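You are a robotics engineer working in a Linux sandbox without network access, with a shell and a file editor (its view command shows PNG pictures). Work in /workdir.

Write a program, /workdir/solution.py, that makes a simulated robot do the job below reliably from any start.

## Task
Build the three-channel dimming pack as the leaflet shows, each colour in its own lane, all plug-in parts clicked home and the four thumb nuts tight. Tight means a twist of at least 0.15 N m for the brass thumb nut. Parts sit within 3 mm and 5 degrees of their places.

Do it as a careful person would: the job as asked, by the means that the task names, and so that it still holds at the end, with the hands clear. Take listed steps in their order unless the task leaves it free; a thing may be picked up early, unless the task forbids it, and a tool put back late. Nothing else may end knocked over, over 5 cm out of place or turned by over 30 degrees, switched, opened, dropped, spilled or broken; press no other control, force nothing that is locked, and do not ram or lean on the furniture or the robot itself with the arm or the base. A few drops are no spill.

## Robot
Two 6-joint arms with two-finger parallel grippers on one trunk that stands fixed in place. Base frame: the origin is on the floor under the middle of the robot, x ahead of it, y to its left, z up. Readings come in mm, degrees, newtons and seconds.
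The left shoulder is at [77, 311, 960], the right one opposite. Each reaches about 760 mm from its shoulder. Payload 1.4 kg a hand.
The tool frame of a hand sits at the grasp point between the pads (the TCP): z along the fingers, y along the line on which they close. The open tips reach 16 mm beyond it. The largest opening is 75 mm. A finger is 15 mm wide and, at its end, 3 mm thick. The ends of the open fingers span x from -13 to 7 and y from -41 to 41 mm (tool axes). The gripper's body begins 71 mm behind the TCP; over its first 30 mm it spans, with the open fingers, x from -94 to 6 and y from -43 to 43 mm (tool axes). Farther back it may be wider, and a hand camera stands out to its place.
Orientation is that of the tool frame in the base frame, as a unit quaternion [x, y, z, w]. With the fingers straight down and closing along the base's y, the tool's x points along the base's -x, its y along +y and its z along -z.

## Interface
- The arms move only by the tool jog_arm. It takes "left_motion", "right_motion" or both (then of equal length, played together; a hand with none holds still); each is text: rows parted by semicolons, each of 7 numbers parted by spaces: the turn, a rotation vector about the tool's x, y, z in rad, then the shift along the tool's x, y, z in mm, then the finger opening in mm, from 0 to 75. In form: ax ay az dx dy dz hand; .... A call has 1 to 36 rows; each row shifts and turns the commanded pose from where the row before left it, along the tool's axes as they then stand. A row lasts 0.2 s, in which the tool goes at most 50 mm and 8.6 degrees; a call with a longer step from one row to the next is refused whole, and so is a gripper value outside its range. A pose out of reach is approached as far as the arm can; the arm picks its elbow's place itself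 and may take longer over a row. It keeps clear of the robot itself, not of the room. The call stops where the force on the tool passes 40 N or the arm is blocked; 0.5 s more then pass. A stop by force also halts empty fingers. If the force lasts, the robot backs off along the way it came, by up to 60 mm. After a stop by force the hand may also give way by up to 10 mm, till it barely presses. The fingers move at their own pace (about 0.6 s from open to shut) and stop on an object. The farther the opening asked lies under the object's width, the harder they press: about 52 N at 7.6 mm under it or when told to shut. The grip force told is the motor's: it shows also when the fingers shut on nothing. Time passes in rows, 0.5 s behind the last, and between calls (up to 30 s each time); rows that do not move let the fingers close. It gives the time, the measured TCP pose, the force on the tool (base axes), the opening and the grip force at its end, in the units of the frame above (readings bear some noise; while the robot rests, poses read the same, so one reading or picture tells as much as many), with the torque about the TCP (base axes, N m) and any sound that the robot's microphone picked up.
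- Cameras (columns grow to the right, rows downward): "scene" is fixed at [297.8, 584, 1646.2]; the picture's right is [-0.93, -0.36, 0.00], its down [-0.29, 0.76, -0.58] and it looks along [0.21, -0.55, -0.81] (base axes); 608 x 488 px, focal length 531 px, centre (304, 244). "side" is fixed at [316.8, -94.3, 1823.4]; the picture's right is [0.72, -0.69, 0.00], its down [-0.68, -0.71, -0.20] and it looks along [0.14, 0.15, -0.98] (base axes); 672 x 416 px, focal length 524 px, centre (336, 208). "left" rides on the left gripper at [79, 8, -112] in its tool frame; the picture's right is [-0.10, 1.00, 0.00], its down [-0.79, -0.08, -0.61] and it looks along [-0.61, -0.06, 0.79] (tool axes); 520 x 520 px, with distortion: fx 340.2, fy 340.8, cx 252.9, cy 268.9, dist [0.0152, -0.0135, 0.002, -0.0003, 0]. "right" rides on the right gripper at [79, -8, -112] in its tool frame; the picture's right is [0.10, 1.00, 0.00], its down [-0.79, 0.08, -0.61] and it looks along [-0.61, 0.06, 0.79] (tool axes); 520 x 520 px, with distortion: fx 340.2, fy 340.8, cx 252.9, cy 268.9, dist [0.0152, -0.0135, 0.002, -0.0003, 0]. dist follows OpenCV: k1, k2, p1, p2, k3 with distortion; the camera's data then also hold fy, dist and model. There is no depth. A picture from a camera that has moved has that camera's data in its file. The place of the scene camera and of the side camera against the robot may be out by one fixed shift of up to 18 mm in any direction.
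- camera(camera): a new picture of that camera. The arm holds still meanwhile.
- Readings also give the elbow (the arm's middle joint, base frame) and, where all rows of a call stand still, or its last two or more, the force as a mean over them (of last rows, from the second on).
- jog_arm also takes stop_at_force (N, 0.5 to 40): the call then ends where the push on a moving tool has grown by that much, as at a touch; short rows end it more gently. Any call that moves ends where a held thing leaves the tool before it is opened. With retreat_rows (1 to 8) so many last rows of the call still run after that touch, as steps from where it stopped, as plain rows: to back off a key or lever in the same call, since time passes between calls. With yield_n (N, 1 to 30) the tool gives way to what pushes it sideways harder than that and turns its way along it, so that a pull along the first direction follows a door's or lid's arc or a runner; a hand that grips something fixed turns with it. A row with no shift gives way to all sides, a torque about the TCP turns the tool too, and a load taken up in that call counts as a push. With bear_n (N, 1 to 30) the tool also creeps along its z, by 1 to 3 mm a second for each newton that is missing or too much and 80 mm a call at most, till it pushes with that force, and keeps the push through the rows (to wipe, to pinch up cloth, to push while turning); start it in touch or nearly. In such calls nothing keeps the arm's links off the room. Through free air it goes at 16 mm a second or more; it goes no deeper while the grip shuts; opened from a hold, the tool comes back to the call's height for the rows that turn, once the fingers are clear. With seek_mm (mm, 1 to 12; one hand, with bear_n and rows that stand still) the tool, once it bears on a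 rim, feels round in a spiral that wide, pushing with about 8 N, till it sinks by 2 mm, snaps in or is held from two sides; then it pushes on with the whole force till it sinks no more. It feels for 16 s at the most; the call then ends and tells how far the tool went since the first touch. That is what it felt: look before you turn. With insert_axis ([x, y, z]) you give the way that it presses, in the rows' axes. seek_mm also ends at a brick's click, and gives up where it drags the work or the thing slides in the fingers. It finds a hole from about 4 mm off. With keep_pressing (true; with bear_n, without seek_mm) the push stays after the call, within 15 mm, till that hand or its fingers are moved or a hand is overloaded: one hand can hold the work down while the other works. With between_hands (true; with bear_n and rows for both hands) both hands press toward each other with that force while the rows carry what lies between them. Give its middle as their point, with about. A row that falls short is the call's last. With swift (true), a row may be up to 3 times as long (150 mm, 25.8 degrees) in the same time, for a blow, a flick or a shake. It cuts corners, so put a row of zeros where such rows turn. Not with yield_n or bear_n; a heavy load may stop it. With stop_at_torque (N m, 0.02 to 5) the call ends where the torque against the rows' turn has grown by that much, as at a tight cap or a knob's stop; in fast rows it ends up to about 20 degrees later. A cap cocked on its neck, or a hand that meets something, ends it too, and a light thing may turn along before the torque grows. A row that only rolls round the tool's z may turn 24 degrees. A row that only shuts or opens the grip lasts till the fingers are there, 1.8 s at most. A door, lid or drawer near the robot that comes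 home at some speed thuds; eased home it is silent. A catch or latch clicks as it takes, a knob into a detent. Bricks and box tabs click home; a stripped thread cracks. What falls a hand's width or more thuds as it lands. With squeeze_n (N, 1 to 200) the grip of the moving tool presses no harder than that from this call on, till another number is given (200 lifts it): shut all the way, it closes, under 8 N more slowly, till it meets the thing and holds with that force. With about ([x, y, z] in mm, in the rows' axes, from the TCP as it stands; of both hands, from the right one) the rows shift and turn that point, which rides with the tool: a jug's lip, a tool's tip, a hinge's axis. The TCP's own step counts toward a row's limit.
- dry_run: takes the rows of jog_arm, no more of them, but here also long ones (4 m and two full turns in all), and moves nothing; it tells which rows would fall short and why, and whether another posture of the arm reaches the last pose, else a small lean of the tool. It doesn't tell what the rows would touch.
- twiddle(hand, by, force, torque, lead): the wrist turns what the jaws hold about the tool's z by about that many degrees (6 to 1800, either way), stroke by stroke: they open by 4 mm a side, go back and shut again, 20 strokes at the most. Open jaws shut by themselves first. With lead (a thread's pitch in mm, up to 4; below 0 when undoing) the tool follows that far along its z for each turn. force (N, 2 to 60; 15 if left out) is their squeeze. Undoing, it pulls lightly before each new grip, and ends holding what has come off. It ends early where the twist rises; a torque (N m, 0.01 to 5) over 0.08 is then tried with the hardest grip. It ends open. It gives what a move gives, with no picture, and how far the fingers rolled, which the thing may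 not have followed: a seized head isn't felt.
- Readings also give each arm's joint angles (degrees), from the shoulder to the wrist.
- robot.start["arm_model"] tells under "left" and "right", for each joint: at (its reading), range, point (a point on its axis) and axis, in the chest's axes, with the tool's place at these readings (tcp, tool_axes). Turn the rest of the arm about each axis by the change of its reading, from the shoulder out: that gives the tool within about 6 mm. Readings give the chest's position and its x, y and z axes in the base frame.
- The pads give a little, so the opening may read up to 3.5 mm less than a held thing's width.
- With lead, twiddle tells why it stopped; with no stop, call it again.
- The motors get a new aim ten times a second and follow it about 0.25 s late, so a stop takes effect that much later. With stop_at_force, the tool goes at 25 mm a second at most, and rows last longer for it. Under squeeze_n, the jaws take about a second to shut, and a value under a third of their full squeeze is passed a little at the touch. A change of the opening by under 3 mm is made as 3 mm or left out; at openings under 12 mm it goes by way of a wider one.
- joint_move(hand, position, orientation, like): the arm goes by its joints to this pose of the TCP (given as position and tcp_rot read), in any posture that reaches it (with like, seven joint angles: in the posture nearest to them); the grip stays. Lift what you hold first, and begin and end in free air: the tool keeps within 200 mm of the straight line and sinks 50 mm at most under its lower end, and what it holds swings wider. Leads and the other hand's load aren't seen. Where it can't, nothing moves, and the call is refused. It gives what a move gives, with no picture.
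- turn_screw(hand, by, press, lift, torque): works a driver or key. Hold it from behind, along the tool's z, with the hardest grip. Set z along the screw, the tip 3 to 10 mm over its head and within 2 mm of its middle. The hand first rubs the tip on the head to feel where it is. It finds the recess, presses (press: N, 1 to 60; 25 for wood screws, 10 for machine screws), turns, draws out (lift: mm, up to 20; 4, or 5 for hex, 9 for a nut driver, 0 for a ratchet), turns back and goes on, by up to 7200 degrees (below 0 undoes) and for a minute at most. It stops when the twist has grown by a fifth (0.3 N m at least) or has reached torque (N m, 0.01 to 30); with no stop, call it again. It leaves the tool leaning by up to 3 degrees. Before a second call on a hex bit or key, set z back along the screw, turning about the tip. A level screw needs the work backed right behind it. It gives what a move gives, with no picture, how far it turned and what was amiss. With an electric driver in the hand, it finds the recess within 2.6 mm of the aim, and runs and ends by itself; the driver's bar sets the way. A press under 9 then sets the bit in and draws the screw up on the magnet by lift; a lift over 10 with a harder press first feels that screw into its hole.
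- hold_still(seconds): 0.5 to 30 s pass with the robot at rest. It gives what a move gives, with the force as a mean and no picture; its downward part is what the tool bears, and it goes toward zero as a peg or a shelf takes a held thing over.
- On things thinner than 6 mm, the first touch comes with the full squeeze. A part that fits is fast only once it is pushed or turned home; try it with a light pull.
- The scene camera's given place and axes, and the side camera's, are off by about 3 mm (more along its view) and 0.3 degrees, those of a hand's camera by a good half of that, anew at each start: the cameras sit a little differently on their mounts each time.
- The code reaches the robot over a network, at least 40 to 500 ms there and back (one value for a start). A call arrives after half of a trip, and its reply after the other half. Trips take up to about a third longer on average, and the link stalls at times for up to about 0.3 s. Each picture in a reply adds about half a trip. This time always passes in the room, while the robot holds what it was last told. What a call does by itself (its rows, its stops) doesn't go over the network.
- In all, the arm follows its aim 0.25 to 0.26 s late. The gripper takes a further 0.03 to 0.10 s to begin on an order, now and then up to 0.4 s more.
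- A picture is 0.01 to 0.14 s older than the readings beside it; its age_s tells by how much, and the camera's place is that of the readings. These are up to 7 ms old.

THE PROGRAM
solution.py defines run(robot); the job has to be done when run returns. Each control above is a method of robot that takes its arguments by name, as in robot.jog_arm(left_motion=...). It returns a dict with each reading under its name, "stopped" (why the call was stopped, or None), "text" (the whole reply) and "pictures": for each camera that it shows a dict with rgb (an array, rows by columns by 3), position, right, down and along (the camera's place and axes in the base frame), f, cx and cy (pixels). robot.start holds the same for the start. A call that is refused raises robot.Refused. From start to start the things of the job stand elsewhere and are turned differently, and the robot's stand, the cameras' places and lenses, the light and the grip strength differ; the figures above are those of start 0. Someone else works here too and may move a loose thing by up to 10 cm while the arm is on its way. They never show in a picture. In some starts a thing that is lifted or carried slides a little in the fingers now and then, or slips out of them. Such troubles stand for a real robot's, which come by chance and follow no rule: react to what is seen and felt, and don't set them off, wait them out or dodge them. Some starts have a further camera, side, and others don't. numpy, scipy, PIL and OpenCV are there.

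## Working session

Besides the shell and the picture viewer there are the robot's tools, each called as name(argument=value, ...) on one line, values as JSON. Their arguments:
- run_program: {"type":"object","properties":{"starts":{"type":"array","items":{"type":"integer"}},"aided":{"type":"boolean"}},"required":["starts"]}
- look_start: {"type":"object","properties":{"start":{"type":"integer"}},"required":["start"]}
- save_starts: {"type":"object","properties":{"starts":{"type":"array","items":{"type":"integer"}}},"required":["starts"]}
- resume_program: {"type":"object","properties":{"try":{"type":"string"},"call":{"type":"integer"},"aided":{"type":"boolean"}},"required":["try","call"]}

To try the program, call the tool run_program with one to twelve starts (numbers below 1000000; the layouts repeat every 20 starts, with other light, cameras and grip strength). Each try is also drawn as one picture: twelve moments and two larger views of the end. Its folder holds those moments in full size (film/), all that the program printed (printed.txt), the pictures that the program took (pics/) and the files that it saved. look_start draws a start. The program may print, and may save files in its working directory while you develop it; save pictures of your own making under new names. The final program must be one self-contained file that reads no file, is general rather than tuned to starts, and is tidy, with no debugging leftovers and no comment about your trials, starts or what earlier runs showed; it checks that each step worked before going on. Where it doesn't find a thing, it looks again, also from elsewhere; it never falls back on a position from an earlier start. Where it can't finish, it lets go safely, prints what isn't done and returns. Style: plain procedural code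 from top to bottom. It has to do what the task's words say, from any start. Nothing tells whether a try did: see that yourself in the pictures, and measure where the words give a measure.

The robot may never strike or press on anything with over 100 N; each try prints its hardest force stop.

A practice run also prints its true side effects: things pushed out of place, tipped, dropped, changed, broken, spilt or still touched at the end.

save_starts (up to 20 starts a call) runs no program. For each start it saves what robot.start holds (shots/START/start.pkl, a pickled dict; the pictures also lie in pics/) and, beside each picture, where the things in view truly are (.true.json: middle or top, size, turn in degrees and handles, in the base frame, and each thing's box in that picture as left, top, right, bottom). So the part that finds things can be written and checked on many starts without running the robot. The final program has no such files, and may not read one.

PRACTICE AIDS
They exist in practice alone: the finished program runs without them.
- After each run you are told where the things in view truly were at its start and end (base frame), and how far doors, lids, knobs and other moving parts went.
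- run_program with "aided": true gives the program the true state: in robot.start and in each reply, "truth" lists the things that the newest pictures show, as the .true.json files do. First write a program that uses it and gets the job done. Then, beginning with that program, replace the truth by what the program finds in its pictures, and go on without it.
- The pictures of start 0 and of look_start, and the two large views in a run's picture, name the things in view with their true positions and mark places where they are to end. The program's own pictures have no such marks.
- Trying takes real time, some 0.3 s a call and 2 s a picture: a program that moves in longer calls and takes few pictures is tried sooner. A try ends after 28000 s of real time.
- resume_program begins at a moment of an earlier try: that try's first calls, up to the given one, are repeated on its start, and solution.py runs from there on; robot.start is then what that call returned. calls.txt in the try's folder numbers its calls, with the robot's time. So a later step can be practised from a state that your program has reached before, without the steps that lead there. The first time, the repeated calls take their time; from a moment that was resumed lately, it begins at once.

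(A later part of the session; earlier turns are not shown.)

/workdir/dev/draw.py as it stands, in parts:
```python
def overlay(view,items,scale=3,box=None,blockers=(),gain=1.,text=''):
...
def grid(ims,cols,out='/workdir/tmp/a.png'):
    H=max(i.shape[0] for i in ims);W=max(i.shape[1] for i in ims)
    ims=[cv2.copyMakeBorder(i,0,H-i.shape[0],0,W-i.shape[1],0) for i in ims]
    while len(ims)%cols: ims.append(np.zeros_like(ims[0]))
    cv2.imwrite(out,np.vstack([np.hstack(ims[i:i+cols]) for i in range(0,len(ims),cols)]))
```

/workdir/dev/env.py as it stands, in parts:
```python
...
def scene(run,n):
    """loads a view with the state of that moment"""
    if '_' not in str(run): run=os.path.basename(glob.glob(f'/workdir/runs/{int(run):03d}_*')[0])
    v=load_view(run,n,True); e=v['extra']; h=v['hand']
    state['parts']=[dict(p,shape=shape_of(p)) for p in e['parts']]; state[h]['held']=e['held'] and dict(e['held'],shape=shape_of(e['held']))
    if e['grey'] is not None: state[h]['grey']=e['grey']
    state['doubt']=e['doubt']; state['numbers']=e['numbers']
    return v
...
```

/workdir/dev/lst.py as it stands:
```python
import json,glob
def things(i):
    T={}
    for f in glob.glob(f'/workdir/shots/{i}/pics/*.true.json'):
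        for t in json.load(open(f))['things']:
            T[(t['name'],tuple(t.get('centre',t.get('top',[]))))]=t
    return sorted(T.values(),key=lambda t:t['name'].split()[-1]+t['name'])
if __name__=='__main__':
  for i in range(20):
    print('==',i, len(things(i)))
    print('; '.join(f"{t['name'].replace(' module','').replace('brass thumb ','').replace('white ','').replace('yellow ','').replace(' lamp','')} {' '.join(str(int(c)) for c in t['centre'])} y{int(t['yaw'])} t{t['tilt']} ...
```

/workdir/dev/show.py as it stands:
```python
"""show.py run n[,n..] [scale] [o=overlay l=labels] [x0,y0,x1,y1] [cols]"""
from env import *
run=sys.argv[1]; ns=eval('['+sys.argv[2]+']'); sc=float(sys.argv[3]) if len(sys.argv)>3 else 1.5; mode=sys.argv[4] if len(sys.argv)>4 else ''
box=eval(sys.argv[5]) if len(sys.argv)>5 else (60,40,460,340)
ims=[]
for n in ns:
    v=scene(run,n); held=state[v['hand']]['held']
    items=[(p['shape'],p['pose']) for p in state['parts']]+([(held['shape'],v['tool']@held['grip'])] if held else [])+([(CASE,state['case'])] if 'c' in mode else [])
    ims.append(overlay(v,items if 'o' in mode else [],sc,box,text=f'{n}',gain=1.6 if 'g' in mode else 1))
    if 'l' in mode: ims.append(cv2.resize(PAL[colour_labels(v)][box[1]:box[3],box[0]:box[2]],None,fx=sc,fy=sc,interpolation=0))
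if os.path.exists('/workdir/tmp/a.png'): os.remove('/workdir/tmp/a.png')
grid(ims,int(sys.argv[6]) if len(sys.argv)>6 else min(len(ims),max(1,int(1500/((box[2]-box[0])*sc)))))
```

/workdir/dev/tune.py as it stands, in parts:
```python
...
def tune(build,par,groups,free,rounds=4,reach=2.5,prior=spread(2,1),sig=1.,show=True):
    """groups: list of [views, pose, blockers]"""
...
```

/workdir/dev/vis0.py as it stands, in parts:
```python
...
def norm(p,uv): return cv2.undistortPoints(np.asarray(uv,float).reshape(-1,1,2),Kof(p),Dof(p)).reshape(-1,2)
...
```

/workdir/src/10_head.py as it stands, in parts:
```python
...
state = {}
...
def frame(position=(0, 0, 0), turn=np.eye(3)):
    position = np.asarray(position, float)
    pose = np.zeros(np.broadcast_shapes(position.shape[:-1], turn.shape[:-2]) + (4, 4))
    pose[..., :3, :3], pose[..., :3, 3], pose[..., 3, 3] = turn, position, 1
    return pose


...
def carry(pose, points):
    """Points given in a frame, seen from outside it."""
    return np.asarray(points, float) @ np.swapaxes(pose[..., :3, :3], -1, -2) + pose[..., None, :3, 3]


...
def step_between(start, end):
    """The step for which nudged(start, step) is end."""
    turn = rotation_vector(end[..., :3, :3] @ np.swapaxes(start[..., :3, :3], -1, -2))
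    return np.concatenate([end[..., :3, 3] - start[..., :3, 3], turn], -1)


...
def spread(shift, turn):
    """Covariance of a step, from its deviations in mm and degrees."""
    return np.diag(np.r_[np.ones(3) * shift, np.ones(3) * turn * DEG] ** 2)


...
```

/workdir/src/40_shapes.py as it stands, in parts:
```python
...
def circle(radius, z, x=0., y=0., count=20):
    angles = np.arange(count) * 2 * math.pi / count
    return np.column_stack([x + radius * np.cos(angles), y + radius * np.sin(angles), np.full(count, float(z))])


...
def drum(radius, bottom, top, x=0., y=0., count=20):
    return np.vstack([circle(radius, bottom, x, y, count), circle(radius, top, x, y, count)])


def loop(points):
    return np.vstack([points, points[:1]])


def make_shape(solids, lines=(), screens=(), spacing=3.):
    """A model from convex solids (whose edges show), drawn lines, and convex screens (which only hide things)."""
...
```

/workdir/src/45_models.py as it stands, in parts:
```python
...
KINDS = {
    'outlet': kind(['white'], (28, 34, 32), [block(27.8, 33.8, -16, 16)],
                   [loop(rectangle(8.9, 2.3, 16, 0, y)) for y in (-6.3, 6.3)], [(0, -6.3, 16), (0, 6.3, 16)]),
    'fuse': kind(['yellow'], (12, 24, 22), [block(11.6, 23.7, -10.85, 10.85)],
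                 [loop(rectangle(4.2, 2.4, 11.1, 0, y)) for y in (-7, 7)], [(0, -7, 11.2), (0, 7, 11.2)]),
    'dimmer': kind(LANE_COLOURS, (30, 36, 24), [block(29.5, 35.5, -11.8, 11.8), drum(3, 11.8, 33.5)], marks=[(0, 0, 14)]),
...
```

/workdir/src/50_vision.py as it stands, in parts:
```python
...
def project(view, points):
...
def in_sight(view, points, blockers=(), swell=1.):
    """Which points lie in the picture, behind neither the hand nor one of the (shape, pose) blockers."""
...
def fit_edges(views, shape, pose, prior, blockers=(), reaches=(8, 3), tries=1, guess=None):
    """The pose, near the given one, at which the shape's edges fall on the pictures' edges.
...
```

```bash
cd /workdir; grep -v "refit\|case match\|creep\|line_up" runs/032*/log.txt | cut -c1-220
```

```text
[866 c567 v166]     shut 68.4 for 68.0 53.5
[875 c574 v169] CK 574 plate hover
[878 c575 v169]   PLATE [-0.44 -0.07  5.05 -0.09  0.01  0.09] [-7.2, -3.1, -1.2]
[885 c577 v170]   PLATE [ 0.33  0.37  0.84 -0.09  0.12  0.13] [3.0, 0.8, -1.7]
[887 c579 v171]     press 8.0 J2 2.2 
[888 c580 v171]   PLATE END [ 0.71  0.39  0.94 -0.09  0.01  0.08]
[891 c583 v172] CK 583 plate on
[903 c590 v175] examined yellow nut [-203.3  252.    -2. ] tilt 2 score 0.84 lead 0.35 marks 0.95 sunk -9.72
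[903 c590 v175] plan left 24.0 3.3 t-15 y-1 -> t-16 y60 False [-2.76  0.    9.97]
[915 c599 v176]     shut 22.4 for 24.0 54.5
[936 c613 v181] examined yellow nut [-145.5  262.    -1.6] tilt 8 score 0.68 lead 0.39 marks 0.95 sunk 1.48
[936 c613 v181] plan right 24.0 1.2 t1 y67 -> t-0 y72 True [ 1.  0. 12.]
[954 c625 v182]     shut 22.4 for 24.0 54.2
[969 c635 v186]   NUT LANDED [ 0.49  0.43  2.62 -0.34  0.01 -0.39]
[973 c637 v187]   NUT TURNED [  -1.21   -1.71    2.41   -0.3     0.76 -150.07]
[976 c639 v188]   stroke 0 height 3.56 -> 5.03 bias [-0.46  0.1  -0.25]
[981 c640 v188]     end [ 2.4   3.86 -0.41  0.6  -0.72  0.37] lag 0.37 [-0.02, 0.09, 0.07]
[989 c642 v188]     end [ 0.94  0.65 -0.78 -0.29 -0.25 -0.27] lag 0.94 [-0.11, 0.19, 0.1]
[998 c644 v188]     end [ 1.03 -0.06 -0.29 -0.23 -0.34 -0.36] lag 0.91 [-0.11, -0.07, 0.05]
[1002 c646 v189]   stroke 3 height 2.25 -> 3.01 bias [-1.15  0.46 -0.54]
[1007 c647 v189]     end [ 1.12 -0.36  0.2  -0.35 -0.57 -0.2 ] lag 0.75 [-0.1, -0.15, 0.09]
[1015 c649 v189]     end [ 1.45 -0.06  0.61 -0.05 -0.2   0.21] lag 0.23 [-0.01, 0.05, 0.11]
[1019 c651 v190]   stroke 5 height 1.72 -> 1.95 bias [-1.18  0.6  -0.24]
[1023 c652 v190]     end [ 1.16  0.26 -0.97 -0.14 -0.28 -0.11] lag 0.65 [-0.12, 0.16, 0.07]
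[1027 c654 v191]   stroke 6 height 1.16 -> 1.35 bias [-1.01  0.55 -0.59]
[1027 c654 v191] CK 654 near
[1032 c655 v191]     end [ 1.27 -0.13 -1.34 -0.39 -0.32 -0.11] lag 0.70 [-0.08, -0.14, 0.05]
[1036 c657 v192]   stroke 7 height 0.46 -> 0.69 bias [-0.51  0.46 -0.8 ]
[1038 c659 v192]     twist lag 0.55 [-0.03 -0.29 -0.56  0.14  0.03 -3.15] [-0.01, -0.06, 0.09] [-2.8, -0.2, 2.5] 22.0
[1040 c660 v192]     end [ 0.02  0.96 -0.01 -0.    0.15  0.37] lag 0.23 [0.02, 0.06, 0.06]
[1042 c662 v193]   stroke 8 height 0.48 -> 0.50 bias [-0.73  0.24 -0.51]
[1045 c664 v193]     twist lag 0.35 [-0.03 -0.19 -0.55 -0.12  0.05 -3.26] [-0.05, -0.09, 0.08] [-3.0, 0.5, 2.9] 22.0
[1047 c665 v193]     end [-0.63  0.76  0.39 -0.23  0.19  0.36] lag 0.30 [-0.15, 0.16, 0.11]
[1050 c667 v194]   stroke 9 height 0.26 -> 0.30 bias [-0.7   0.55  0.02]
[1053 c669 v194]     twist lag 0.56 [-0.12 -0.49 -0.47  0.04  0.25 -3.15] [-0.07, -0.3, 0.09] [-6.0, 0.0, 1.3] 22.0
[1055 c670 v194]     end [-0.34  1.44  1.09 -0.27 -0.04  0.25] lag 0.51 [-0.19, 0.02, 0.09]
[1057 c672 v195]   stroke 10 height -0.06 -> 0.04 bias [-0.58  0.43 -0.21]
[1060 c674 v195]     twist lag 0.44 [ 0.25 -0.37 -0.46 -0.02  0.09 -3.23] [0.12, -0.14, 0.03] [-2.4, -0.4, 2.9] 22.4
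[1062 c675 v195]     end [-0.34  0.87  0.04 -0.    0.15  0.14] lag 0.43 [0.03, -0.08, 0.07]
[1064 c677 v196]   stroke 11 height 0.31 -> 0.15 bias [-0.91  0.69 -0.25]
[1066 c679 v196]     twist lag 0.01 [-0.19 -0.52 -0.56 -0.02  0.1  -3.7 ] [-0.02, -0.06, 0.08] [-3.2, 0.2, 1.6] 22.0
[1068 c680 v196]     end [-0.34  1.04  0.54 -0.25  0.07  0.25] lag 0.44 [-0.25, 0.2, 0.1]
[1071 c682 v197]   stroke 12 height 0.16 -> 0.08 bias [-1.14  0.74 -0.34]
[1074 c684 v197]     twist lag -0.03 [-0.15 -0.5  -0.56  0.02 -0.01 -3.76] [-0.09, -0.13, 0.08] [-1.6, 0.4, 2.9] 22.4
[1076 c685 v197]     end [-0.27  0.71  0.24 -0.13  0.06  0.01] lag 0.58 [-0.05, -0.1, 0.06]
[1078 c687 v198]   stroke 13 height -0.62 -> -0.31 bias [-0.78  0.45 -0.34]
[1080 c689 v198]     twist lag 0.30 [ 0.12 -0.91 -0.55  0.03 -0.01 -3.46] [-0.04, -0.16, 0.03] [-2.3, -0.6, 2.4] 22.4
[1082 c690 v198]     end [-0.34  1.35  0.12 -0.13  0.06  0.14] lag 0.55 [0.08, -0.04, 0.06]
[1085 c692 v199]   stroke 14 height -0.61 -> -0.31 bias [-0.23  0.73 -0.19]
[1087 c694 v199]     twist lag 0.15 [-0.14 -0.4  -0.85  0.02 -0.02 -3.55] [-0.09, -0.16, 0.04] [-3.7, 0.5, 2.4] 22.4
[1089 c695 v199]     end [ 0.7   0.69  0.83 -0.27 -0.03  0.25] lag 0.40 [-0.12, 0.01, 0.08]
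[1091 c697 v200]   stroke 15 height -0.35 -> -0.18 bias [-0.71  0.93 -0.17]
[1094 c699 v200]     twist lag 0.42 [-0.33 -0.19 -0.66  0.08  0.13 -3.25] [-0.24, -0.3, 0.03] [-3.4, 0.6, 3.3] 22.0
[1096 c700 v200]     end [-0.68  0.8   0.66 -0.26 -0.04  0.  ] lag 0.65 [0.04, -0.05, 0.04]
[1098 c702 v201]   stroke 16 height -0.92 -> -0.46 bias [-1.05  1.12 -0.17]
[1101 c704 v201]     twist lag 0.07 [-0.04 -0.6  -0.37 -0.06  0.2  -3.65] [-0.07, -0.15, 0.04] [-3.0, 0.3, 2.6] 22.0
[1103 c705 v201]     end [ 0.3   0.88  1.24 -0.3  -0.26  0.02] lag 0.66 [0.04, -0.17, 0.05]
[1105 c707 v202]   stroke 17 height -1.33 -> -0.66 bias [-0.97  1.16 -0.23]
[1108 c709 v202]     twist lag 0.07 [ 0.06 -0.21 -0.47  0.09  0.13 -3.65] [-0.05, -0.25, 0.04] [-3.1, 0.4, 3.4] 22.0
[1110 c710 v202]     end [-0.13  0.81 -0.01 -0.36  0.09  0.36] lag 0.35 [-0.17, 0.18, 0.09]
[1113 c712 v203]   stroke 18 height -1.15 -> -0.57 bias [-1.49  1.03 -0.3 ]
[1115 c714 v203]     twist lag 0.42 [-0.18 -0.53 -0.87  0.09  0.14 -3.3 ] [-0.16, -0.19, 0.07] [-3.3, 0.4, 2.7] 22.0
[1117 c715 v203]     end [-0.23  1.34  0.47 -0.13  0.06  0.01] lag 0.66 [0.18, 0.06, 0.07]
[1119 c717 v204]   stroke 19 height -1.65 -> -0.82 bias [-1.06  1.03 -0.57]
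[1122 c719 v204]     twist lag 0.25 [ 0.34 -0.67 -0.56  0.02 -0.01 -3.48] [-0.05, -0.07, 0.04] [-2.2, 0.9, 2.5] 22.0
[1124 c720 v204]     end [ 0.47  1.33  0.39 -0.13  0.06  0.36] lag 0.33 [0.09, -0.01, 0.06]
[1126 c722 v205]   stroke 20 height -1.21 -> -0.61 bias [-0.62  1.16 -0.31]
[1129 c724 v205]     twist lag 0.30 [-0.13 -0.5  -0.65  0.02 -0.02 -3.4 ] [-0.11, -0.29, 0.07] [-3.5, 0.0, 2.7] 22.4
[1131 c725 v205]     end [ 0.77  0.49  0.96 -0.21 -0.39  0.02] lag 0.57 [0.14, -0.01, 0.08]
[1134 c727 v206]   stroke 21 height -1.53 -> -0.77 bias [-0.62  1.28 -0.54]
[1136 c729 v206]     twist lag 0.23 [-0.14 -0.4  -0.56  0.13  0.02 -3.51] [-0.08, -0.21, 0.05] [-2.4, -1.0, 2.9] 22.0
[1138 c730 v206]     end [-0.39  1.15 -0.05 -0.12  0.17  0.25] lag 0.41 [-0.17, -0.04, 0.11]
[1140 c732 v207]   stroke 22 height -1.99 -> -0.99 bias [-1.11  0.74 -0.49]
[1143 c734 v207]     twist lag 0.23 [-0.03  0.01 -0.45  0.02 -0.01 -3.4 ] [0.07, -0.06, 0.04] [-3.0, 0.2, 3.0] 22.0
[1145 c735 v207]     end [-0.3   0.52  1.41 -0.26 -0.04 -0.69] lag 1.24 [0.1, -0.03, 0.17]
[1147 c737 v208]   stroke 23 height -2.05 -> -1.03 bias [-1.35  0.88 -0.53]
[1150 c739 v208]     twist lag 1.29 [ 0.45  0.21 -0.65 -0.06  0.21 -2.21] [-0.06, 0.06, 0.3] [3.4, 1.9, 3.6] 22.4
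[1151 c740 v208]     twist lag 1.76 [ 0.42  0.28 -0.81 -0.17  0.52 -3.91] [-0.03, 0.08, 0.3] [3.0, 0.5, 3.7] 22.4
[1152 c741 v208]     twist lag 1.74 [ 0.3   0.45 -1.06 -0.31  0.94 -5.61] [-0.05, -0.07, 0.33] [-3.5, 0.5, 2.5] 22.4
[1153 c742 v208]     twist lag 2.42 [ 0.27  0.43 -0.99 -0.2   0.98 -6.67] [-0.06, 0.05, 0.31] [-2.2, 0.1, 2.8] 22.4
[1154 c743 v208]     twist lag 2.37 [ 0.35  0.32 -0.79 -0.4   0.89 -7.65] [-0.21, 0.06, 0.35] [2.9, 2.7, 2.2] 22.4
[1158 c746 v208] CK 746 nut on
[1166 c752 v211] examined yellow nut [-173.2   -4.7   -2.7] tilt 13 score 0.72 lead 0.25 marks 0.95 sunk 3.06
[1166 c752 v211] plan right 24.0 3.3 t-12 y30 -> t-24 y-80 False [ 0.34  0.   11.72]
[1177 c759 v212]     shut 22.8 for 24.0 54.1
[1197 c774 v217] examined yellow nut [-121.1  -37.4   -1.1] tilt 0 score 0.84 lead 0.37 marks 0.95 sunk 0.28
[1197 c774 v217] plan right 24.0 1.9 t-0 y54 -> t-0 y-0 True [-1.  0. 10.]
[1209 c783 v218]     shut 22.4 for 24.0 54.8
[1227 c797 v224]   NUT LANDED [-0.72  0.37  4.18  0.45 -0.14  0.15]
[1231 c799 v225]   NUT TURNED [  -0.4    -0.89    3.55   -0.29    0.59 -149.93]
[1235 c801 v226]   stroke 0 height 4.36 -> 5.43 bias [-0.21 -0.19  0.01]
[1240 c802 v226]     end [ 0.66  1.51  1.13  0.61  0.   -0.17] lag 0.52 [-0.02, -0.13, 0.09]
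[1248 c804 v226]     end [ 2.33 -0.94  0.85  0.   -0.24 -0.49] lag 0.69 [-0.13, 0.12, 0.09]
[1256 c806 v226]     end [ 2.23 -0.45  0.63  0.09 -0.31 -0.17] lag 0.42 [-0.01, -0.09, 0.05]
[1260 c808 v227]   stroke 3 height 2.78 -> 3.48 bias [-0.69  0.03 -0.38]
[1264 c809 v227]     end [ 1.93 -0.24 -0.9   0.05  0.01 -0.17] lag 0.40 [-0.17, 0.0, 0.1]
[1273 c811 v227]     end [ 2.01 -0.74 -0.27  0.   -0.24 -0.49] lag 0.75 [-0.02, -0.1, 0.05]
[1281 c813 v227]     end [ 1.51 -0.05  0.05 -0.02 -0.08 -0.17] lag 0.51 [-0.18, 0.1, 0.04]
[1284 c815 v228]   stroke 6 height 1.95 -> 2.09 bias [-1.9   0.35 -0.63]
[1289 c816 v228]     end [ 1.61  0.05 -0.45  0.07 -0.15 -0.08] lag 0.40 [0.09, -0.16, 0.09]
[1293 c818 v229]   stroke 7 height 1.37 -> 1.52 bias [-1.87  0.41 -0.64]
[1293 c818 v229] CK 818 near
[1297 c819 v229]     end [ 2.92 -1.13  1.15 -0.21 -0.52 -0.33] lag 0.60 [0.03, -0.13, 0.07]
[1301 c821 v230]   stroke 8 height 0.81 -> 0.96 bias [-1.69  0.38 -0.59]
[1304 c823 v230]     twist lag 0.47 [ 0.11 -0.54 -0.46 -0.05  0.09 -3.23] [-0.01, -0.24, 0.06] [-2.6, -0.5, 3.0] 22.4
[1306 c824 v230]     end [ 1.    0.01  0.78 -0.11 -0.46  0.18] lag 0.34 [0.1, 0.05, 0.06]
[1308 c826 v231]   stroke 9 height 0.61 -> 0.70 bias [-1.88  0.3  -0.55]
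[1310 c828 v231]     twist lag 0.31 [-0.21 -0.9  -0.55 -0.14  0.02 -3.36] [0.16, -0.3, 0.08] [-7.7, -5.9, 2.7] 22.0
[1312 c829 v231]     end [-0.25  0.07  0.41 -0.12 -0.35 -0.16] lag 0.74 [0.1, 0.04, 0.06]
[1314 c831 v232]   stroke 10 height 0.57 -> 0.55 bias [-1.61 -0.   -1.03]
[1317 c833 v232]     twist lag 0.19 [ 0.22 -0.56 -0.77 -0.21  0.12 -3.5 ] [-0.01, -0.2, 0.02] [-4.3, -3.0, 3.5] 22.4
[1319 c834 v232]     end [ 1.17 -0.24 -0.19 -0.24 -0.36  0.29] lag 0.21 [0.03, -0.11, 0.08]
[1321 c836 v233]   stroke 11 height 0.32 -> 0.35 bias [-1.51 -0.08 -0.83]
[1324 c838 v233]     twist lag 0.32 [-0.1  -0.21 -0.76 -0.05  0.09 -3.34] [0.16, -0.21, 0.04] [-3.7, -2.3, 3.2] 22.4
[1326 c839 v233]     end [ 0.74  0.7   1.7  -0.17 -0.01  0.3 ] lag 0.24 [0.06, -0.02, 0.04]
[1328 c841 v234]   stroke 12 height 0.20 -> 0.19 bias [-1.59 -0.01 -0.56]
[1330 c843 v234]     twist lag 0.28 [-0.12 -0.01 -0.84  0.1  -0.08 -3.34] [-0.11, 0.14, 0.1] [-0.4, -0.8, 3.6] 22.0
[1333 c844 v234]     end [-0.69  0.6   0.95 -0.28 -0.03  0.18] lag 0.49 [0.02, -0.1, 0.04]
[1335 c846 v235]   stroke 13 height -0.01 -> 0.01 bias [-1.49 -0.3  -0.97]
[1337 c848 v235]     twist lag 0.26 [-0.41 -0.5  -0.74 -0.07 -0.06 -3.34] [0.18, -0.04, 0.04] [-2.3, -1.4, 2.7] 22.4
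[1339 c849 v235]     end [ 0.93  0.54  0.28 -0.15 -0.12 -0.04] lag 0.54 [0.15, 0.02, 0.05]
[1342 c851 v236]   stroke 14 height -0.08 -> -0.04 bias [-1.27 -0.27 -0.79]
[1344 c853 v236]     twist lag 0.46 [ 0.19 -0.3  -0.43 -0.09 -0.23 -3.11] [0.1, -0.02, 0.1] [-2.0, -0.7, 3.0] 22.4
[1346 c854 v236]     end [ 1.27  0.82  0.92 -0.14 -0.23  0.18] lag 0.36 [0.26, 0.01, 0.06]
[1348 c856 v237]   stroke 15 height -0.35 -> -0.18 bias [-0.46 -0.89 -0.42]
[1351 c858 v237]     twist lag 0.35 [-0.   -0.34 -0.65  0.03  0.01 -3.31] [0.16, -0.04, 0.08] [-2.7, -1.9, 3.0] 22.0
[1353 c859 v237]     end [ 0.65  0.01  0.64 -0.17 -0.01 -0.04] lag 0.48 [-0.11, 0.19, 0.11]
[1355 c861 v238]   stroke 16 height -0.36 -> -0.18 bias [-0.7  -0.44 -0.69]
[1358 c863 v238]     twist lag 0.40 [-0.11 -0.11 -0.65  0.18 -0.01 -3.27] [-0.06, -0.14, 0.07] [-2.4, -1.0, 1.9] 22.4
[1360 c864 v238]     end [ 0.07  0.95  0.19 -0.28 -0.02  0.18] lag 0.46 [-0.24, -0.01, 0.04]
[1362 c866 v239]   stroke 17 height -0.89 -> -0.44 bias [-0.46 -0.13 -0.67]
[1365 c868 v239]     twist lag 0.23 [ 0.09 -0.53 -0.25  0.18 -0.01 -3.52] [0.04, -0.22, 0.05] [-2.5, -0.7, 2.0] 22.4
[1367 c869 v239]     end [ 1.6  -0.05  0.36 -0.01 -0.33 -0.16] lag 0.53 [0.02, 0.22, 0.07]
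[1369 c871 v240]   stroke 18 height -0.88 -> -0.44 bias [-0.45  0.11 -0.68]
[1371 c873 v240]     twist lag 0.40 [-0.01 -0.62 -0.55  0.11  0.07 -3.34] [0.15, -0.09, 0.1] [-2.5, -1.1, 2.7] 22.4
[1374 c874 v240]     end [ 0.66  0.34  0.89 -0.16 -0.12  0.18] lag 0.33 [0.21, 0.02, 0.05]
[1376 c876 v241]   stroke 19 height -1.28 -> -0.64 bias [-0.37 -0.05 -0.45]
[1378 c878 v241]     twist lag 0.30 [ 0.18  0.09 -0.44  0.09 -0.08 -3.34] [0.1, -0.15, 0.09] [-1.9, -1.3, 2.8] 22.0
[1380 c879 v241]     end [-0.5   0.42  0.67 -0.3   0.09  0.07] lag 0.53 [0.06, -0.07, 0.06]
[1383 c881 v242]   stroke 20 height -1.34 -> -0.67 bias [-0.19  0.2  -0.73]
[1385 c883 v242]     twist lag 0.23 [-0.11 -0.02 -0.76  0.27  0.05 -3.5 ] [0.03, 0.15, 0.01] [-0.8, 0.2, 3.4] 22.0
[1387 c884 v242]     end [ 0.8   0.55  0.34 -0.41  0.07 -0.27] lag 0.78 [0.04, 0.09, 0.18]
[1389 c886 v243]   stroke 21 height -1.41 -> -0.71 bias [ 0.13  0.02 -0.87]
[1392 c888 v243]     twist lag 1.05 [-0.06 -0.27 -0.53  0.09 -0.08 -2.52] [-0.02, 0.07, 0.16] [2.0, 1.5, 2.9] 22.0
[1394 c889 v243]     end [ 0.47  1.1   1.12 -0.3   0.09 -0.16] lag 0.72 [-0.08, -0.13, 0.04]
[1396 c891 v244]   stroke 22 height -1.30 -> -0.65 bias [ 0.44 -0.08 -0.95]
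[1399 c893 v244]     twist lag 1.83 [ 0.11 -0.2  -0.62  0.08 -0.09 -1.69] [-0.09, 0.2, 0.26] [2.0, 3.0, 4.1] 22.8
[1400 c894 v244]     twist lag 1.63 [ 0.19 -0.07 -0.43  0.33 -0.19 -3.59] [-0.04, 0.16, 0.27] [5.9, 6.5, 3.5] 22.8
[1401 c895 v244]     twist lag 1.79 [-0.03 -0.42 -0.66  0.35 -0.19 -5.31] [-0.03, 0.28, 0.23] [1.6, 1.6, 3.4] 22.4
[1403 c896 v244]     twist lag 1.43 [-0.05 -0.7  -0.8   0.55 -0.05 -7.53] [-0.04, 0.17, 0.2] [2.0, 1.5, 3.3] 22.4
[1404 c897 v244]     twist lag 1.50 [-0.08 -0.76 -0.82  0.73 -0.07 -9.6 ] [-0.06, 0.18, 0.22] [1.2, 2.4, 3.0] 22.4
[1405 c898 v244]     twist lag 1.72 [ -0.21  -0.72  -0.83   0.89  -0.25 -11.35] [-0.08, 0.19, 0.26] [-1.2, 0.5, 3.2] 22.4
[1406 c899 v244]     twist lag 1.51 [ -0.14  -0.58  -1.05   0.98  -0.33 -13.36] [-0.05, 0.25, 0.24] [-0.3, -0.3, 3.5] 22.0
[1408 c900 v244]     twist lag 1.98 [ -0.06  -0.52  -0.96   1.06  -0.42 -14.85] [0.1, 0.17, 0.28] [0.1, 0.0, 4.0] 22.0
[1410 c901 v244]     end [-1.22 -0.03  0.84 -0.59  0.62 -0.15] lag 0.71 [0.04, -0.01, 0.16]
[1412 c903 v245]   stroke 23 height -1.32 -> -0.66 bias [ 0.53  0.32 -0.86]
[1415 c905 v245]     twist lag 1.85 [-0.33 -0.64 -0.64 -0.13  0.18 -1.67] [0.16, -0.19, 0.33] [-8.1, -7.2, 4.0] 22.8
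[1416 c906 v245]     twist lag 2.05 [-0.44 -0.39 -0.45  0.1   0.08 -3.08] [0.01, 0.1, 0.3] [-0.1, -1.0, 3.1] 22.8
[1417 c907 v245]     twist lag 2.26 [-0.26 -0.42 -0.45  0.09 -0.08 -4.22] [-0.06, 0.24, 0.34] [0.6, 0.7, 3.8] 22.8
[1418 c908 v245]     twist lag 2.39 [-0.27 -0.45 -0.45  0.07 -0.24 -5.21] [0.03, 0.19, 0.36] [-0.4, -1.9, 3.2] 22.8
[1422 c911 v245] CK 911 nut on
[1432 c917 v248] examined green lens [ -85.2 -238.7   -5.4] tilt 0 score 0.93 lead 0.18 marks 0.00 sunk -0.25
[1432 c917 v248] plan right 17.0 0.9 t-4 y-23 -> t-4 y-0 True [-4.44  0.   14.05]
[1444 c925 v249]     shut 16.0 for 17.0 54.2
[1446 c927 v250] CK 927 lens held
[1458 c935 v253]   LANDED lens [-0.39  0.08  0.94  0.01  0.15  0.12]
[1460 c936 v253]     press 8.0 J2 2.2 
[1462 c937 v253]     press 11.0 J2 3.0 
[1462 c938 v253]   !! jog_arm None ['heard: snap']
[1464 c938 v253]     press 14.0 J2 3.8  snap
[1464 c939 v254]   HOME lens [-0.51  0.01 -0.14 -0.43 -0.5  -0.24]
[1468 c942 v254] CK 942 lens on
[1476 c948 v257] examined green knob [ -90.8 -197.7   -0.2] tilt 0 score 0.66 lead 0.14 marks 0.00 sunk -0.44
[1476 c948 v257] plan right 26.0 1.5 t-12 y113 -> t-12 y108 True [-3.31  0.   10.28]
[1488 c956 v258]     shut 25.6 for 26.0 54.2
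[1490 c958 v259] CK 958 knob held
[1504 c968 v263]   LANDED knob [ 0.06 -1.91  7.83 -0.77  0.05  0.09]
[1506 c969 v263]     press 8.0 J2 2.0 
[1508 c970 v263]     press 11.0 J2 2.7 
[1510 c971 v263]     press 14.0 J2 3.5 
[1512 c972 v263]     press 17.0 J2 4.2 
[1512 c973 v263]   !! jog_arm None ['heard: snap']
[1514 c973 v263]     press 20.0 J2 4.9  snap
[1514 c974 v264]   HOME knob [ 0.19 -1.57  2.07 -1.45 -0.36 -0.23]
[1518 c977 v264] CK 977 knob on
```

View /workdir/runs/032_start13/film.png

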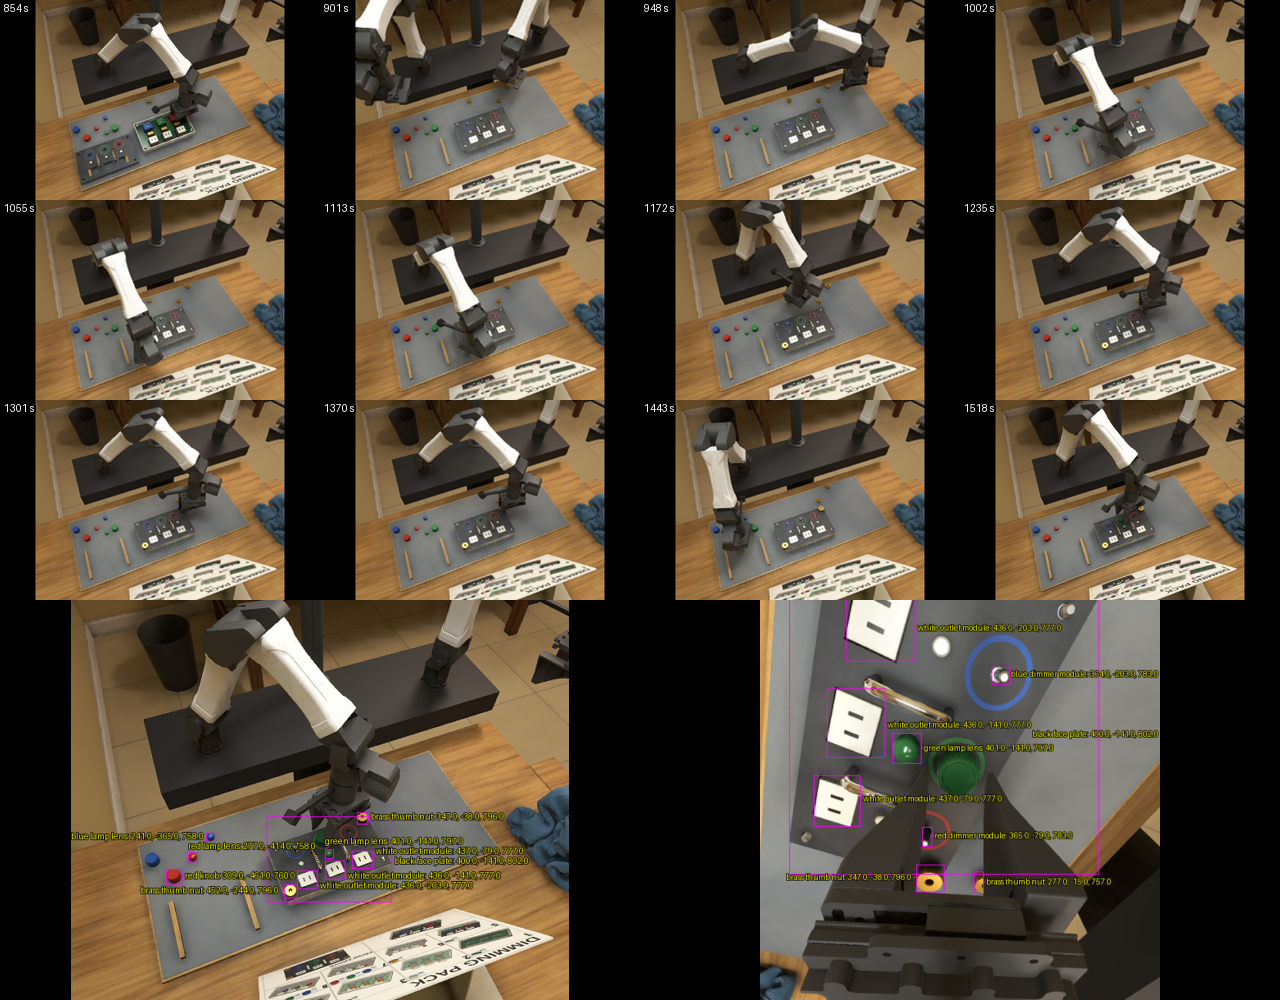

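```bash
cd /workdir; grep "case match" runs/032*/log.txt | awk '{print $1,$3,$6,$8,$9,$10,$11,$12,$13,$14,$15}' | grep -E "v(20[6-9]|21[0-9]|22[0-2]|24[0-9]|25[0-9]|26[0-9])"; grep "refit\|line_up" runs/032*/log.txt | tail -26 | cut -c1-200; cd dev; python3 show.py 32 253,254,263,264 2.2 og "130,90,400,330" 2
```

```text
[1134 v206] 0.81 244 [ 0.95 -1.09 0.93 0.1 0.04 -0.29]
[1140 v207] 0.80 238 [-0.75 1.22 1.2 0.12 0.04 0.15] 
[1147 v208] 0.80 246 [ 0.42 -0.74 0.63 0.03 0.11 -0.13]
[1214 v220] 0.88 217 [ 0.51 1.58 0.14 -0.07 0.03 0.13]
[1217 v221] 0.87 213 [ 0.3 -0.13 0.68 -0.04 0.02 -0.15]
[1219 v222] 0.87 227 [-0.11 -0.01 0.4 0.11 0.12 -0.07] 
[1369 v240] 0.81 224 [0.5 0.56 0.9 0.02 0.13 0.07] 
[1376 v241] 0.80 238 [-0.1 -0.89 0.3 0.14 0.19 -0.15] 
[1383 v242] 0.82 231 [0.33 0.65 1. 0.09 0.06 0.19] 
[1389 v243] 0.79 240 [-0.38 -0.49 0.49 0.09 0.23 -0.21] 
[1396 v244] 0.79 226 [ 0.8 0.09 1.01 -0.06 -0.06 0.15]
[1412 v245] 0.80 242 [-0.87 -0.2 -0.12 -0.03 0.35 0.03] 
[1450 v251] 0.85 526 [-0.78 -1. 0.24 -0.01 0.22 -0.16] 
[1453 v252] 0.89 484 [0.73 0.23 0.34 0.07 0.1 0.13] 
[1458 v253] 0.89 468 [ 0.56 0.18 0.32 0.08 0.01 -0.05]
[1464 v254] 0.87 492 [-0.71 -0.11 1.09 0.06 0.09 -0.12] 
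[1494 v260] 0.83 351 [ 0.82 0.07 0.7 0.03 0.22 -0.08]
[1496 v261] 0.83 354 [-0.3 0.93 0.57 0.02 0.19 0.17] 
[1499 v262] 0.87 342 [ 0.56 -0.32 0.52 0.03 0.2 -0.06]
[1504 v263] 0.82 341 [-0.73 -0.01 -0.01 0.24 0.36 -0.01] 
[1514 v264] 0.85 329 [-0.32 -0.5 0.56 -0.03 0.51 0.06] 
[1355 c861 v238]     refit nut [0.16 0.17] match 0.58 n 61 col 0.99 [-0.9  -0.02 -0.36  0.56 -0.18  0.01]
[1362 c866 v239]     refit nut [0.15 0.14] match 0.56 n 61 col 0.98 [-0.95  0.17 -0.89  0.5  -0.38 -0.01]
[1369 c871 v240]     refit nut [0.14 0.14] match 0.55 n 61 col 1.00 [-0.88  0.02 -0.88  0.41 -0.35 -0.01]
[1376 c876 v241]     refit nut [0.16 0.17] match 0.56 n 61 col 0.98 [-1.07  0.16 -1.28  0.53 -0.22 -0.  ]
[1383 c881 v242]     refit nut [0.11 0.1 ] match 0.52 n 61 col 0.96 [-0.91  0.14 -1.34  0.5  -0.26 -0.01]
[1389 c886 v243]     refit nut [0.16 0.15] match 0.55 n 61 col 0.96 [-0.91 -0.   -1.41  0.5  -0.14  0.01]
[1396 c891 v244]     refit nut [0.15 0.15] match 0.55 n 61 col 0.98 [-0.91  0.   -1.3   0.43 -0.26  0.01]
[1412 c903 v245]     refit nut [0.16 0.16] match 0.58 n 61 col 1.00 [-0.94 -0.01 -1.32  0.34 -0.18  0.  ]
[1437 c919 v249]     refit lens [0.66 0.7 ] match 0.80 n 31 col 1.00 [ 0.71  0.16 -1.15 -0.04  0.04 -3.75]
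[1446 c927 v250]     refit lens [0.55 0.55 0.42 0.43] match 1.00 n 13 col 0.95 [-0.87  0.57  2.09  0.48  0.94  0.  ]
[1450 c930 v251]     refit lens [ 0.07  0.07 -0.06 -0.06] match 0.55 n 13 col 0.91 [-0.01  0.25  0.12 -0.    0.04 -0.  ]
[1450 c930 v251]     line_up miss [ 1.25  0.14 -1.92  0.13  0.16  0.1 ] off [-0.47  1.07 15.12 -0.13 -0.34  0.06]
[1453 c932 v252]     refit lens [-0.01 -0.   -0.13 -0.09] match 0.41 n 12 col 0.86 [-0.4  -0.2  -0.26 -0.   -0.03  0.  ]
[1453 c932 v252]     line_up miss [ 0.78 -0.88  0.03  0.23 -0.   -0.27] off [-1.79  0.45  9.91 -0.31  0.09  0.14]
[1458 c935 v253]     refit lens [ 0.06  0.02 -0.28 -0.28] match 0.48 n 12 col 0.84 [ 0.05 -0.02 -0.06 -0.   -0.03 -0.  ]
[1464 c939 v254]     refit lens [ 0.08  0.08 -0.12 -0.1 ] match 0.49 n 6 col 0.83 [-0.06 -0.01 -0.04 -0.   -0.    0.  ]
[1481 c950 v258]     refit knob [0.48 0.47] match 0.65 n 59 col 1.00 [ 2.62 -2.05  4.9  -0.29 -1.12  4.57]
[1490 c958 v259]     refit knob [0.39 0.34 0.28 0.27] match 0.78 n 32 col 1.00 [-0.47  1.13 -2.27 -5.83 -2.96 -0.14]
[1494 c961 v260]     refit knob [0.37 0.37 0.26 0.26] match 0.74 n 31 col 1.00 [-0.09  0.08 -0.15 -0.33 -0.12  0.  ]
[1494 c961 v260]     line_up miss [ 0.82 -0.71 -0.77  0.23  0.01  0.11] off [-1.76  0.63 21.25 -0.58 -0.35 -0.03]
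[1496 c963 v261]     refit knob [0.32 0.32 0.21 0.21] match 0.70 n 31 col 1.00 [ 0.01  0.13 -0.14 -0.03 -0.02  0.  ]
[1496 c963 v261]     line_up miss [ 0.55 -1.58 -0.1   0.22  0.05 -0.27] off [-0.14  0.82 18.59 -0.25 -0.04  0.1 ]
[1499 c965 v262]     refit knob [0.34 0.34 0.24 0.2 ] match 0.70 n 31 col 1.00 [-0.05  0.01 -0.09 -0.53 -0.18  0.  ]
[1499 c965 v262]     line_up miss [ 0.84 -0.79  1.04  0.07  0.19 -0.12] off [-1.13  0.63 17.47 -0.6  -0.37  0.1 ]
[1504 c968 v263]     refit knob [0.25 0.28 0.14 0.01] match 0.65 n 31 col 1.00 [-0.05  0.13 -0.16  0.05  0.   -0.  ]
[1514 c974 v264]     refit knob [ 0.1   0.07 -0.06 -0.05] match 0.51 n 34 col 1.00 [ 0.53 -0.24 -0.05  0.52  0.2  -0.01]
```

View /workdir/tmp/a.png

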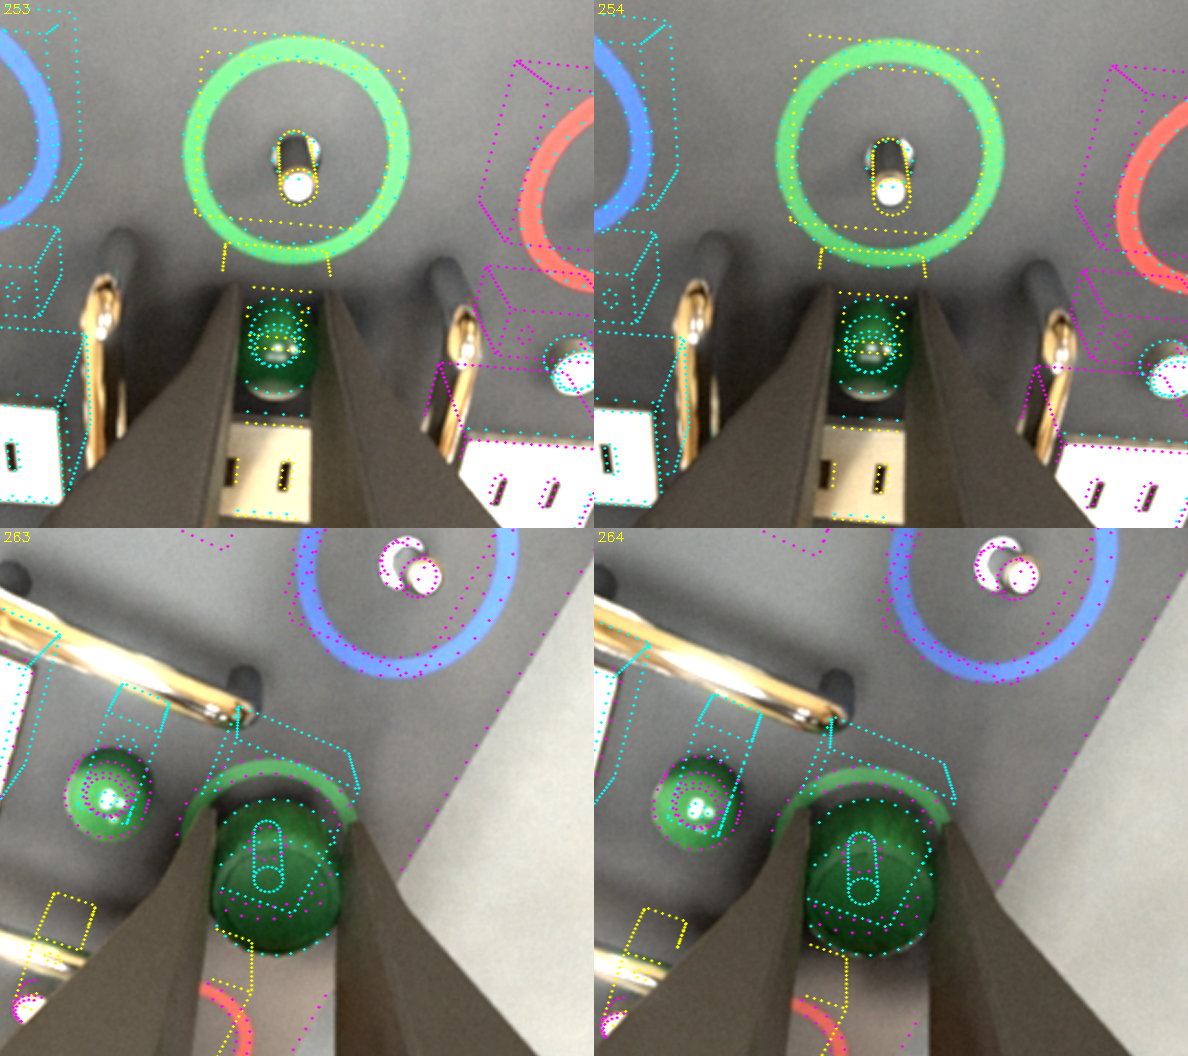

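```bash
cd /workdir/dev; cat tune.py draw.py; python3 - <<'E'
from env import *
ims=[]
for n in (255,256,257,258):
    v=scene(32,n); 
    P=scene(32,258) and [p for p in state['parts'] if p['kind']=='knob' and p['colour']=='green'][0]['pose']
    v=scene(32,n); c=project(v,P[:3,3]).astype(int)
    ims.append(overlay(v,[],4,(c[0]-42,c[1]-42,c[0]+42,c[1]+42),text=str(n),gain=1.6))
for n in (209,210,211,212):
    scene(32,212); P=min([p for p in state['parts'] if p['kind']=='nut'],key=lambda p:np.linalg.norm(p['pose'][:2,3]-[225,-147]))['pose']
    v=scene(32,n); c=project(v,P[:3,3]).astype(int)
    ims.append(overlay(v,[(KINDS['nut']['shape'],P)],4,(c[0]-42,c[1]-42,c[0]+42,c[1]+42),text=str(n),gain=1.2))
grid(ims,4)
E
```

```text
from env import *
from scipy.spatial import cKDTree
def tune(build,par,groups,free,rounds=4,reach=2.5,prior=spread(2,1),sig=1.,show=True):
    """groups: list of [views, pose, blockers]"""
    par=dict(par)
    for it in range(rounds):
        S=build(**par); key=np.c_[S['at'],S['along']*0]; dP=[]
        for k in free:
            S2=build(**{**par,k:par[k]+1e-3}); i=cKDTree(S2['at']).query(S['at'])[1]; d=(S2['at'][i]-S['at'])/1e-3; d[np.abs(d).max(1)>20]=0; dP.append(d)
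        dP=np.array(dP); H=np.eye(len(free))/sig**2; g=np.zeros(len(free)); M=[]
        for G in groups:
            V,T=G[0],G[1]; B=G[2] if len(G)>2 else ()
            r=fit_edges(V,S,T,prior,B,(4,reach),4); G[1]=T=r['pose']; M.append(r['match']); rows=[]
            for k,v in enumerate(V):
                e=edge_evidence(v,S,T,B,reach+(1.5 if len(V)>1 else 0))
                if e is None: continue
                J,pk,w,idx=e; Jp=np.einsum('ni,kni->nk',J[:,:3]@T[:3,:3],dP[:,idx])
                rows.append((np.hstack([Jp,J,np.kron(np.arange(len(V))==k,J[:,:3])]),pk,w))
            if not rows: continue
            A,pk,w=[np.vstack(x) for x in zip(*rows)]; n=len(free); reg=np.diag(np.r_[np.ones(n)*1e6,np.diag(np.linalg.inv(prior)),np.ones(3*len(V))*(1 if len(V)>1 else 1e6)]); x=np.zeros(A.shape[1])
            for blur in (1.5,1,.8,.7):
                b=w*np.exp(-.5*((pk-(A@x)[:,None])/blur)**2); t=b.sum(1)+1e-9; tr=t/(t+.15); y=(b*pk).sum(1)/t
                N=A.T@(tr[:,None]*A); u=A.T@(tr*y); x=np.linalg.solve(N+reg,u)
            K=np.linalg.inv((N+reg)[n:,n:]); H+=N[:n,:n]-N[:n,n:]@K@N[n:,:n]; g+=u[:n]-N[:n,n:]@K@u[n:]
        d=np.linalg.solve(H,g)
        for k,x in zip(free,d): par[k]+=1.3*float(np.clip(x,-1,1))
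    if show: print('match %.3f'%np.mean(M),' '.join(f'{k}={par[k]:.2f}' for k in free)); print('   last step',d)
    return par
def overlay(view,items,scale=3,box=None,blockers=(),gain=1.,text=''):
    H,W=view['image'].shape[:2]
    if isinstance(box,(int,float)):
        c=project(view,items[0][1][:3,3]); box=(int(c[0]-box),int(c[1]-box),int(c[0]+box),int(c[1]+box))
    x0,y0,x1,y1=box or (0,0,W,min(H,330) if view['hand'] else H)
    src=np.clip(view.get('rgb',view['image'])*gain,0,255).astype(np.uint8)[:,:,::-1]
    M=np.array([[scale,0,-x0*scale],[0,scale,-y0*scale]],float)
    im=cv2.warpAffine(src,M,(int((x1-x0)*scale),int((y1-y0)*scale)),flags=cv2.INTER_CUBIC)
    for k,(shape,pose) in enumerate(items):
        e=edge_evidence(view,shape,pose,blockers,2)
        if e is None: continue
        for u in (project(view,carry(pose,shape['at'][e[3]]))-[x0,y0])*scale:
            if abs(u).max()<1e4: cv2.circle(im,(int(u[0]*16),int(u[1]*16)),14,[(255,0,255),(255,255,0),(0,255,255)][k%3],-1,cv2.LINE_AA,4)
    if text: cv2.putText(im,text,(3,13),0,.45,(0,255,255),1)
    return im
def grid(ims,cols,out='/workdir/tmp/a.png'):
    H=max(i.shape[0] for i in ims);W=max(i.shape[1] for i in ims)
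    ims=[cv2.copyMakeBorder(i,0,H-i.shape[0],0,W-i.shape[1],0) for i in ims]
    while len(ims)%cols: ims.append(np.zeros_like(ims[0]))
    cv2.imwrite(out,np.vstack([np.hstack(ims[i:i+cols]) for i in range(0,len(ims),cols)]))
```

View /workdir/tmp/a.png

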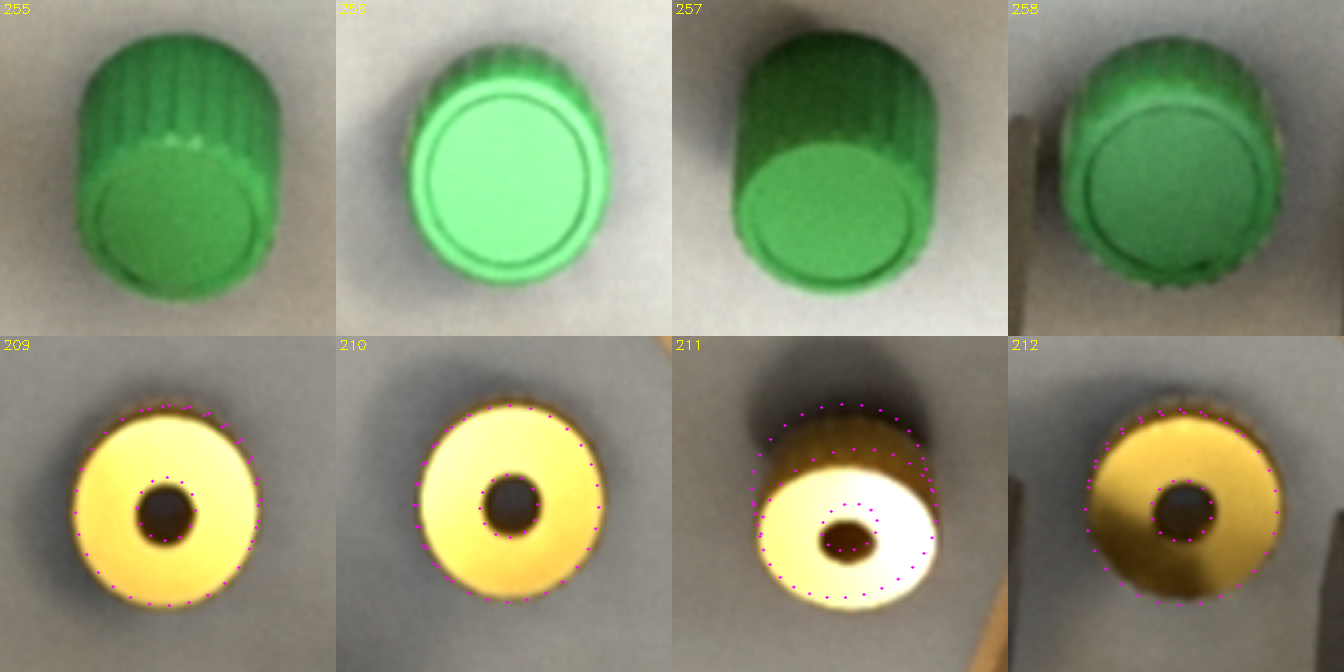

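```bash
cd /workdir/dev; cat > t27.py <<'E'
from tune import *
import glob
# gather views of knobs from surveys (runs 028 start13, start19) and the close ones
G=[]
def add(run,ns,kind,base):
    scene(run,base); P=[dict(p) for p in state['parts'] if p['kind']==kind and not p.get('fitted')]
    for n in ns:
        v=scene(run,n)
        for p in P:
            if p['pose'][2,2]<.95: continue
            T=frame([*p['pose'][:2,3],751.5+{'knob':9,'lens':4,'nut':8.5}[kind]])
            if in_sight(v,carry(T,p['shape']['corners'])).all() and np.linalg.norm(v['camera'][:3,3]-T[:3,3])<300: G.append([[v],T])
def knob(R,Rt,b,ring,H):
    return make_shape([np.vstack([drum(R,-9,H-b,count=28),circle(Rt,H,count=28)])],[loop(circle(ring,H,count=20))],spacing=2.)
add('032_start13',[245,246,247,248,249,255,256,257,258],'knob',249)
print(len(G))
par=dict(R=13,Rt=12.,b=1.2,ring=10.4,H=9)
for g in G: g[1]=fit_edges(g[0],knob(**par),g[1],spread((3,3,.3),.3),(),(10,4,2.5),30)['pose']
p=tune(knob,par,G,list(par),6,prior=spread((2,2,.1),.2))
S=knob(**p); grid([overlay(g[0][0],[(S,g[1])],4,42,gain=1.6) for g in G[-8:]],4)
for g in G: print(step_between(g[1],fit_edges(g[0],S,g[1],spread((3,3,1.5),.5),(),(4,2.5),3)['pose'])[:3],end=' ')
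E
python3 t27.py
```

```text
12
match 0.761 R=13.41 Rt=11.91 b=-0.51 ring=10.47 H=8.86
   last step [-0.03  0.   -0.04  0.    0.04]
[-0.02  0.3   0.12] [-0.11  0.22  0.35] [0.27 2.95 1.74] [ 0.1  -0.33 -0.75] [ 0.15  0.27 -0.43] [ 0.51  0.73 -0.63] [-0.25  0.4   0.49] [ 0.75  0.25 -1.33] [ 0.07 -0.14 -0.33] [ 1.    0.15 -3.96] [ 0.33  0.35 -0.65] [-0.17  0.21 -0.65] 
```

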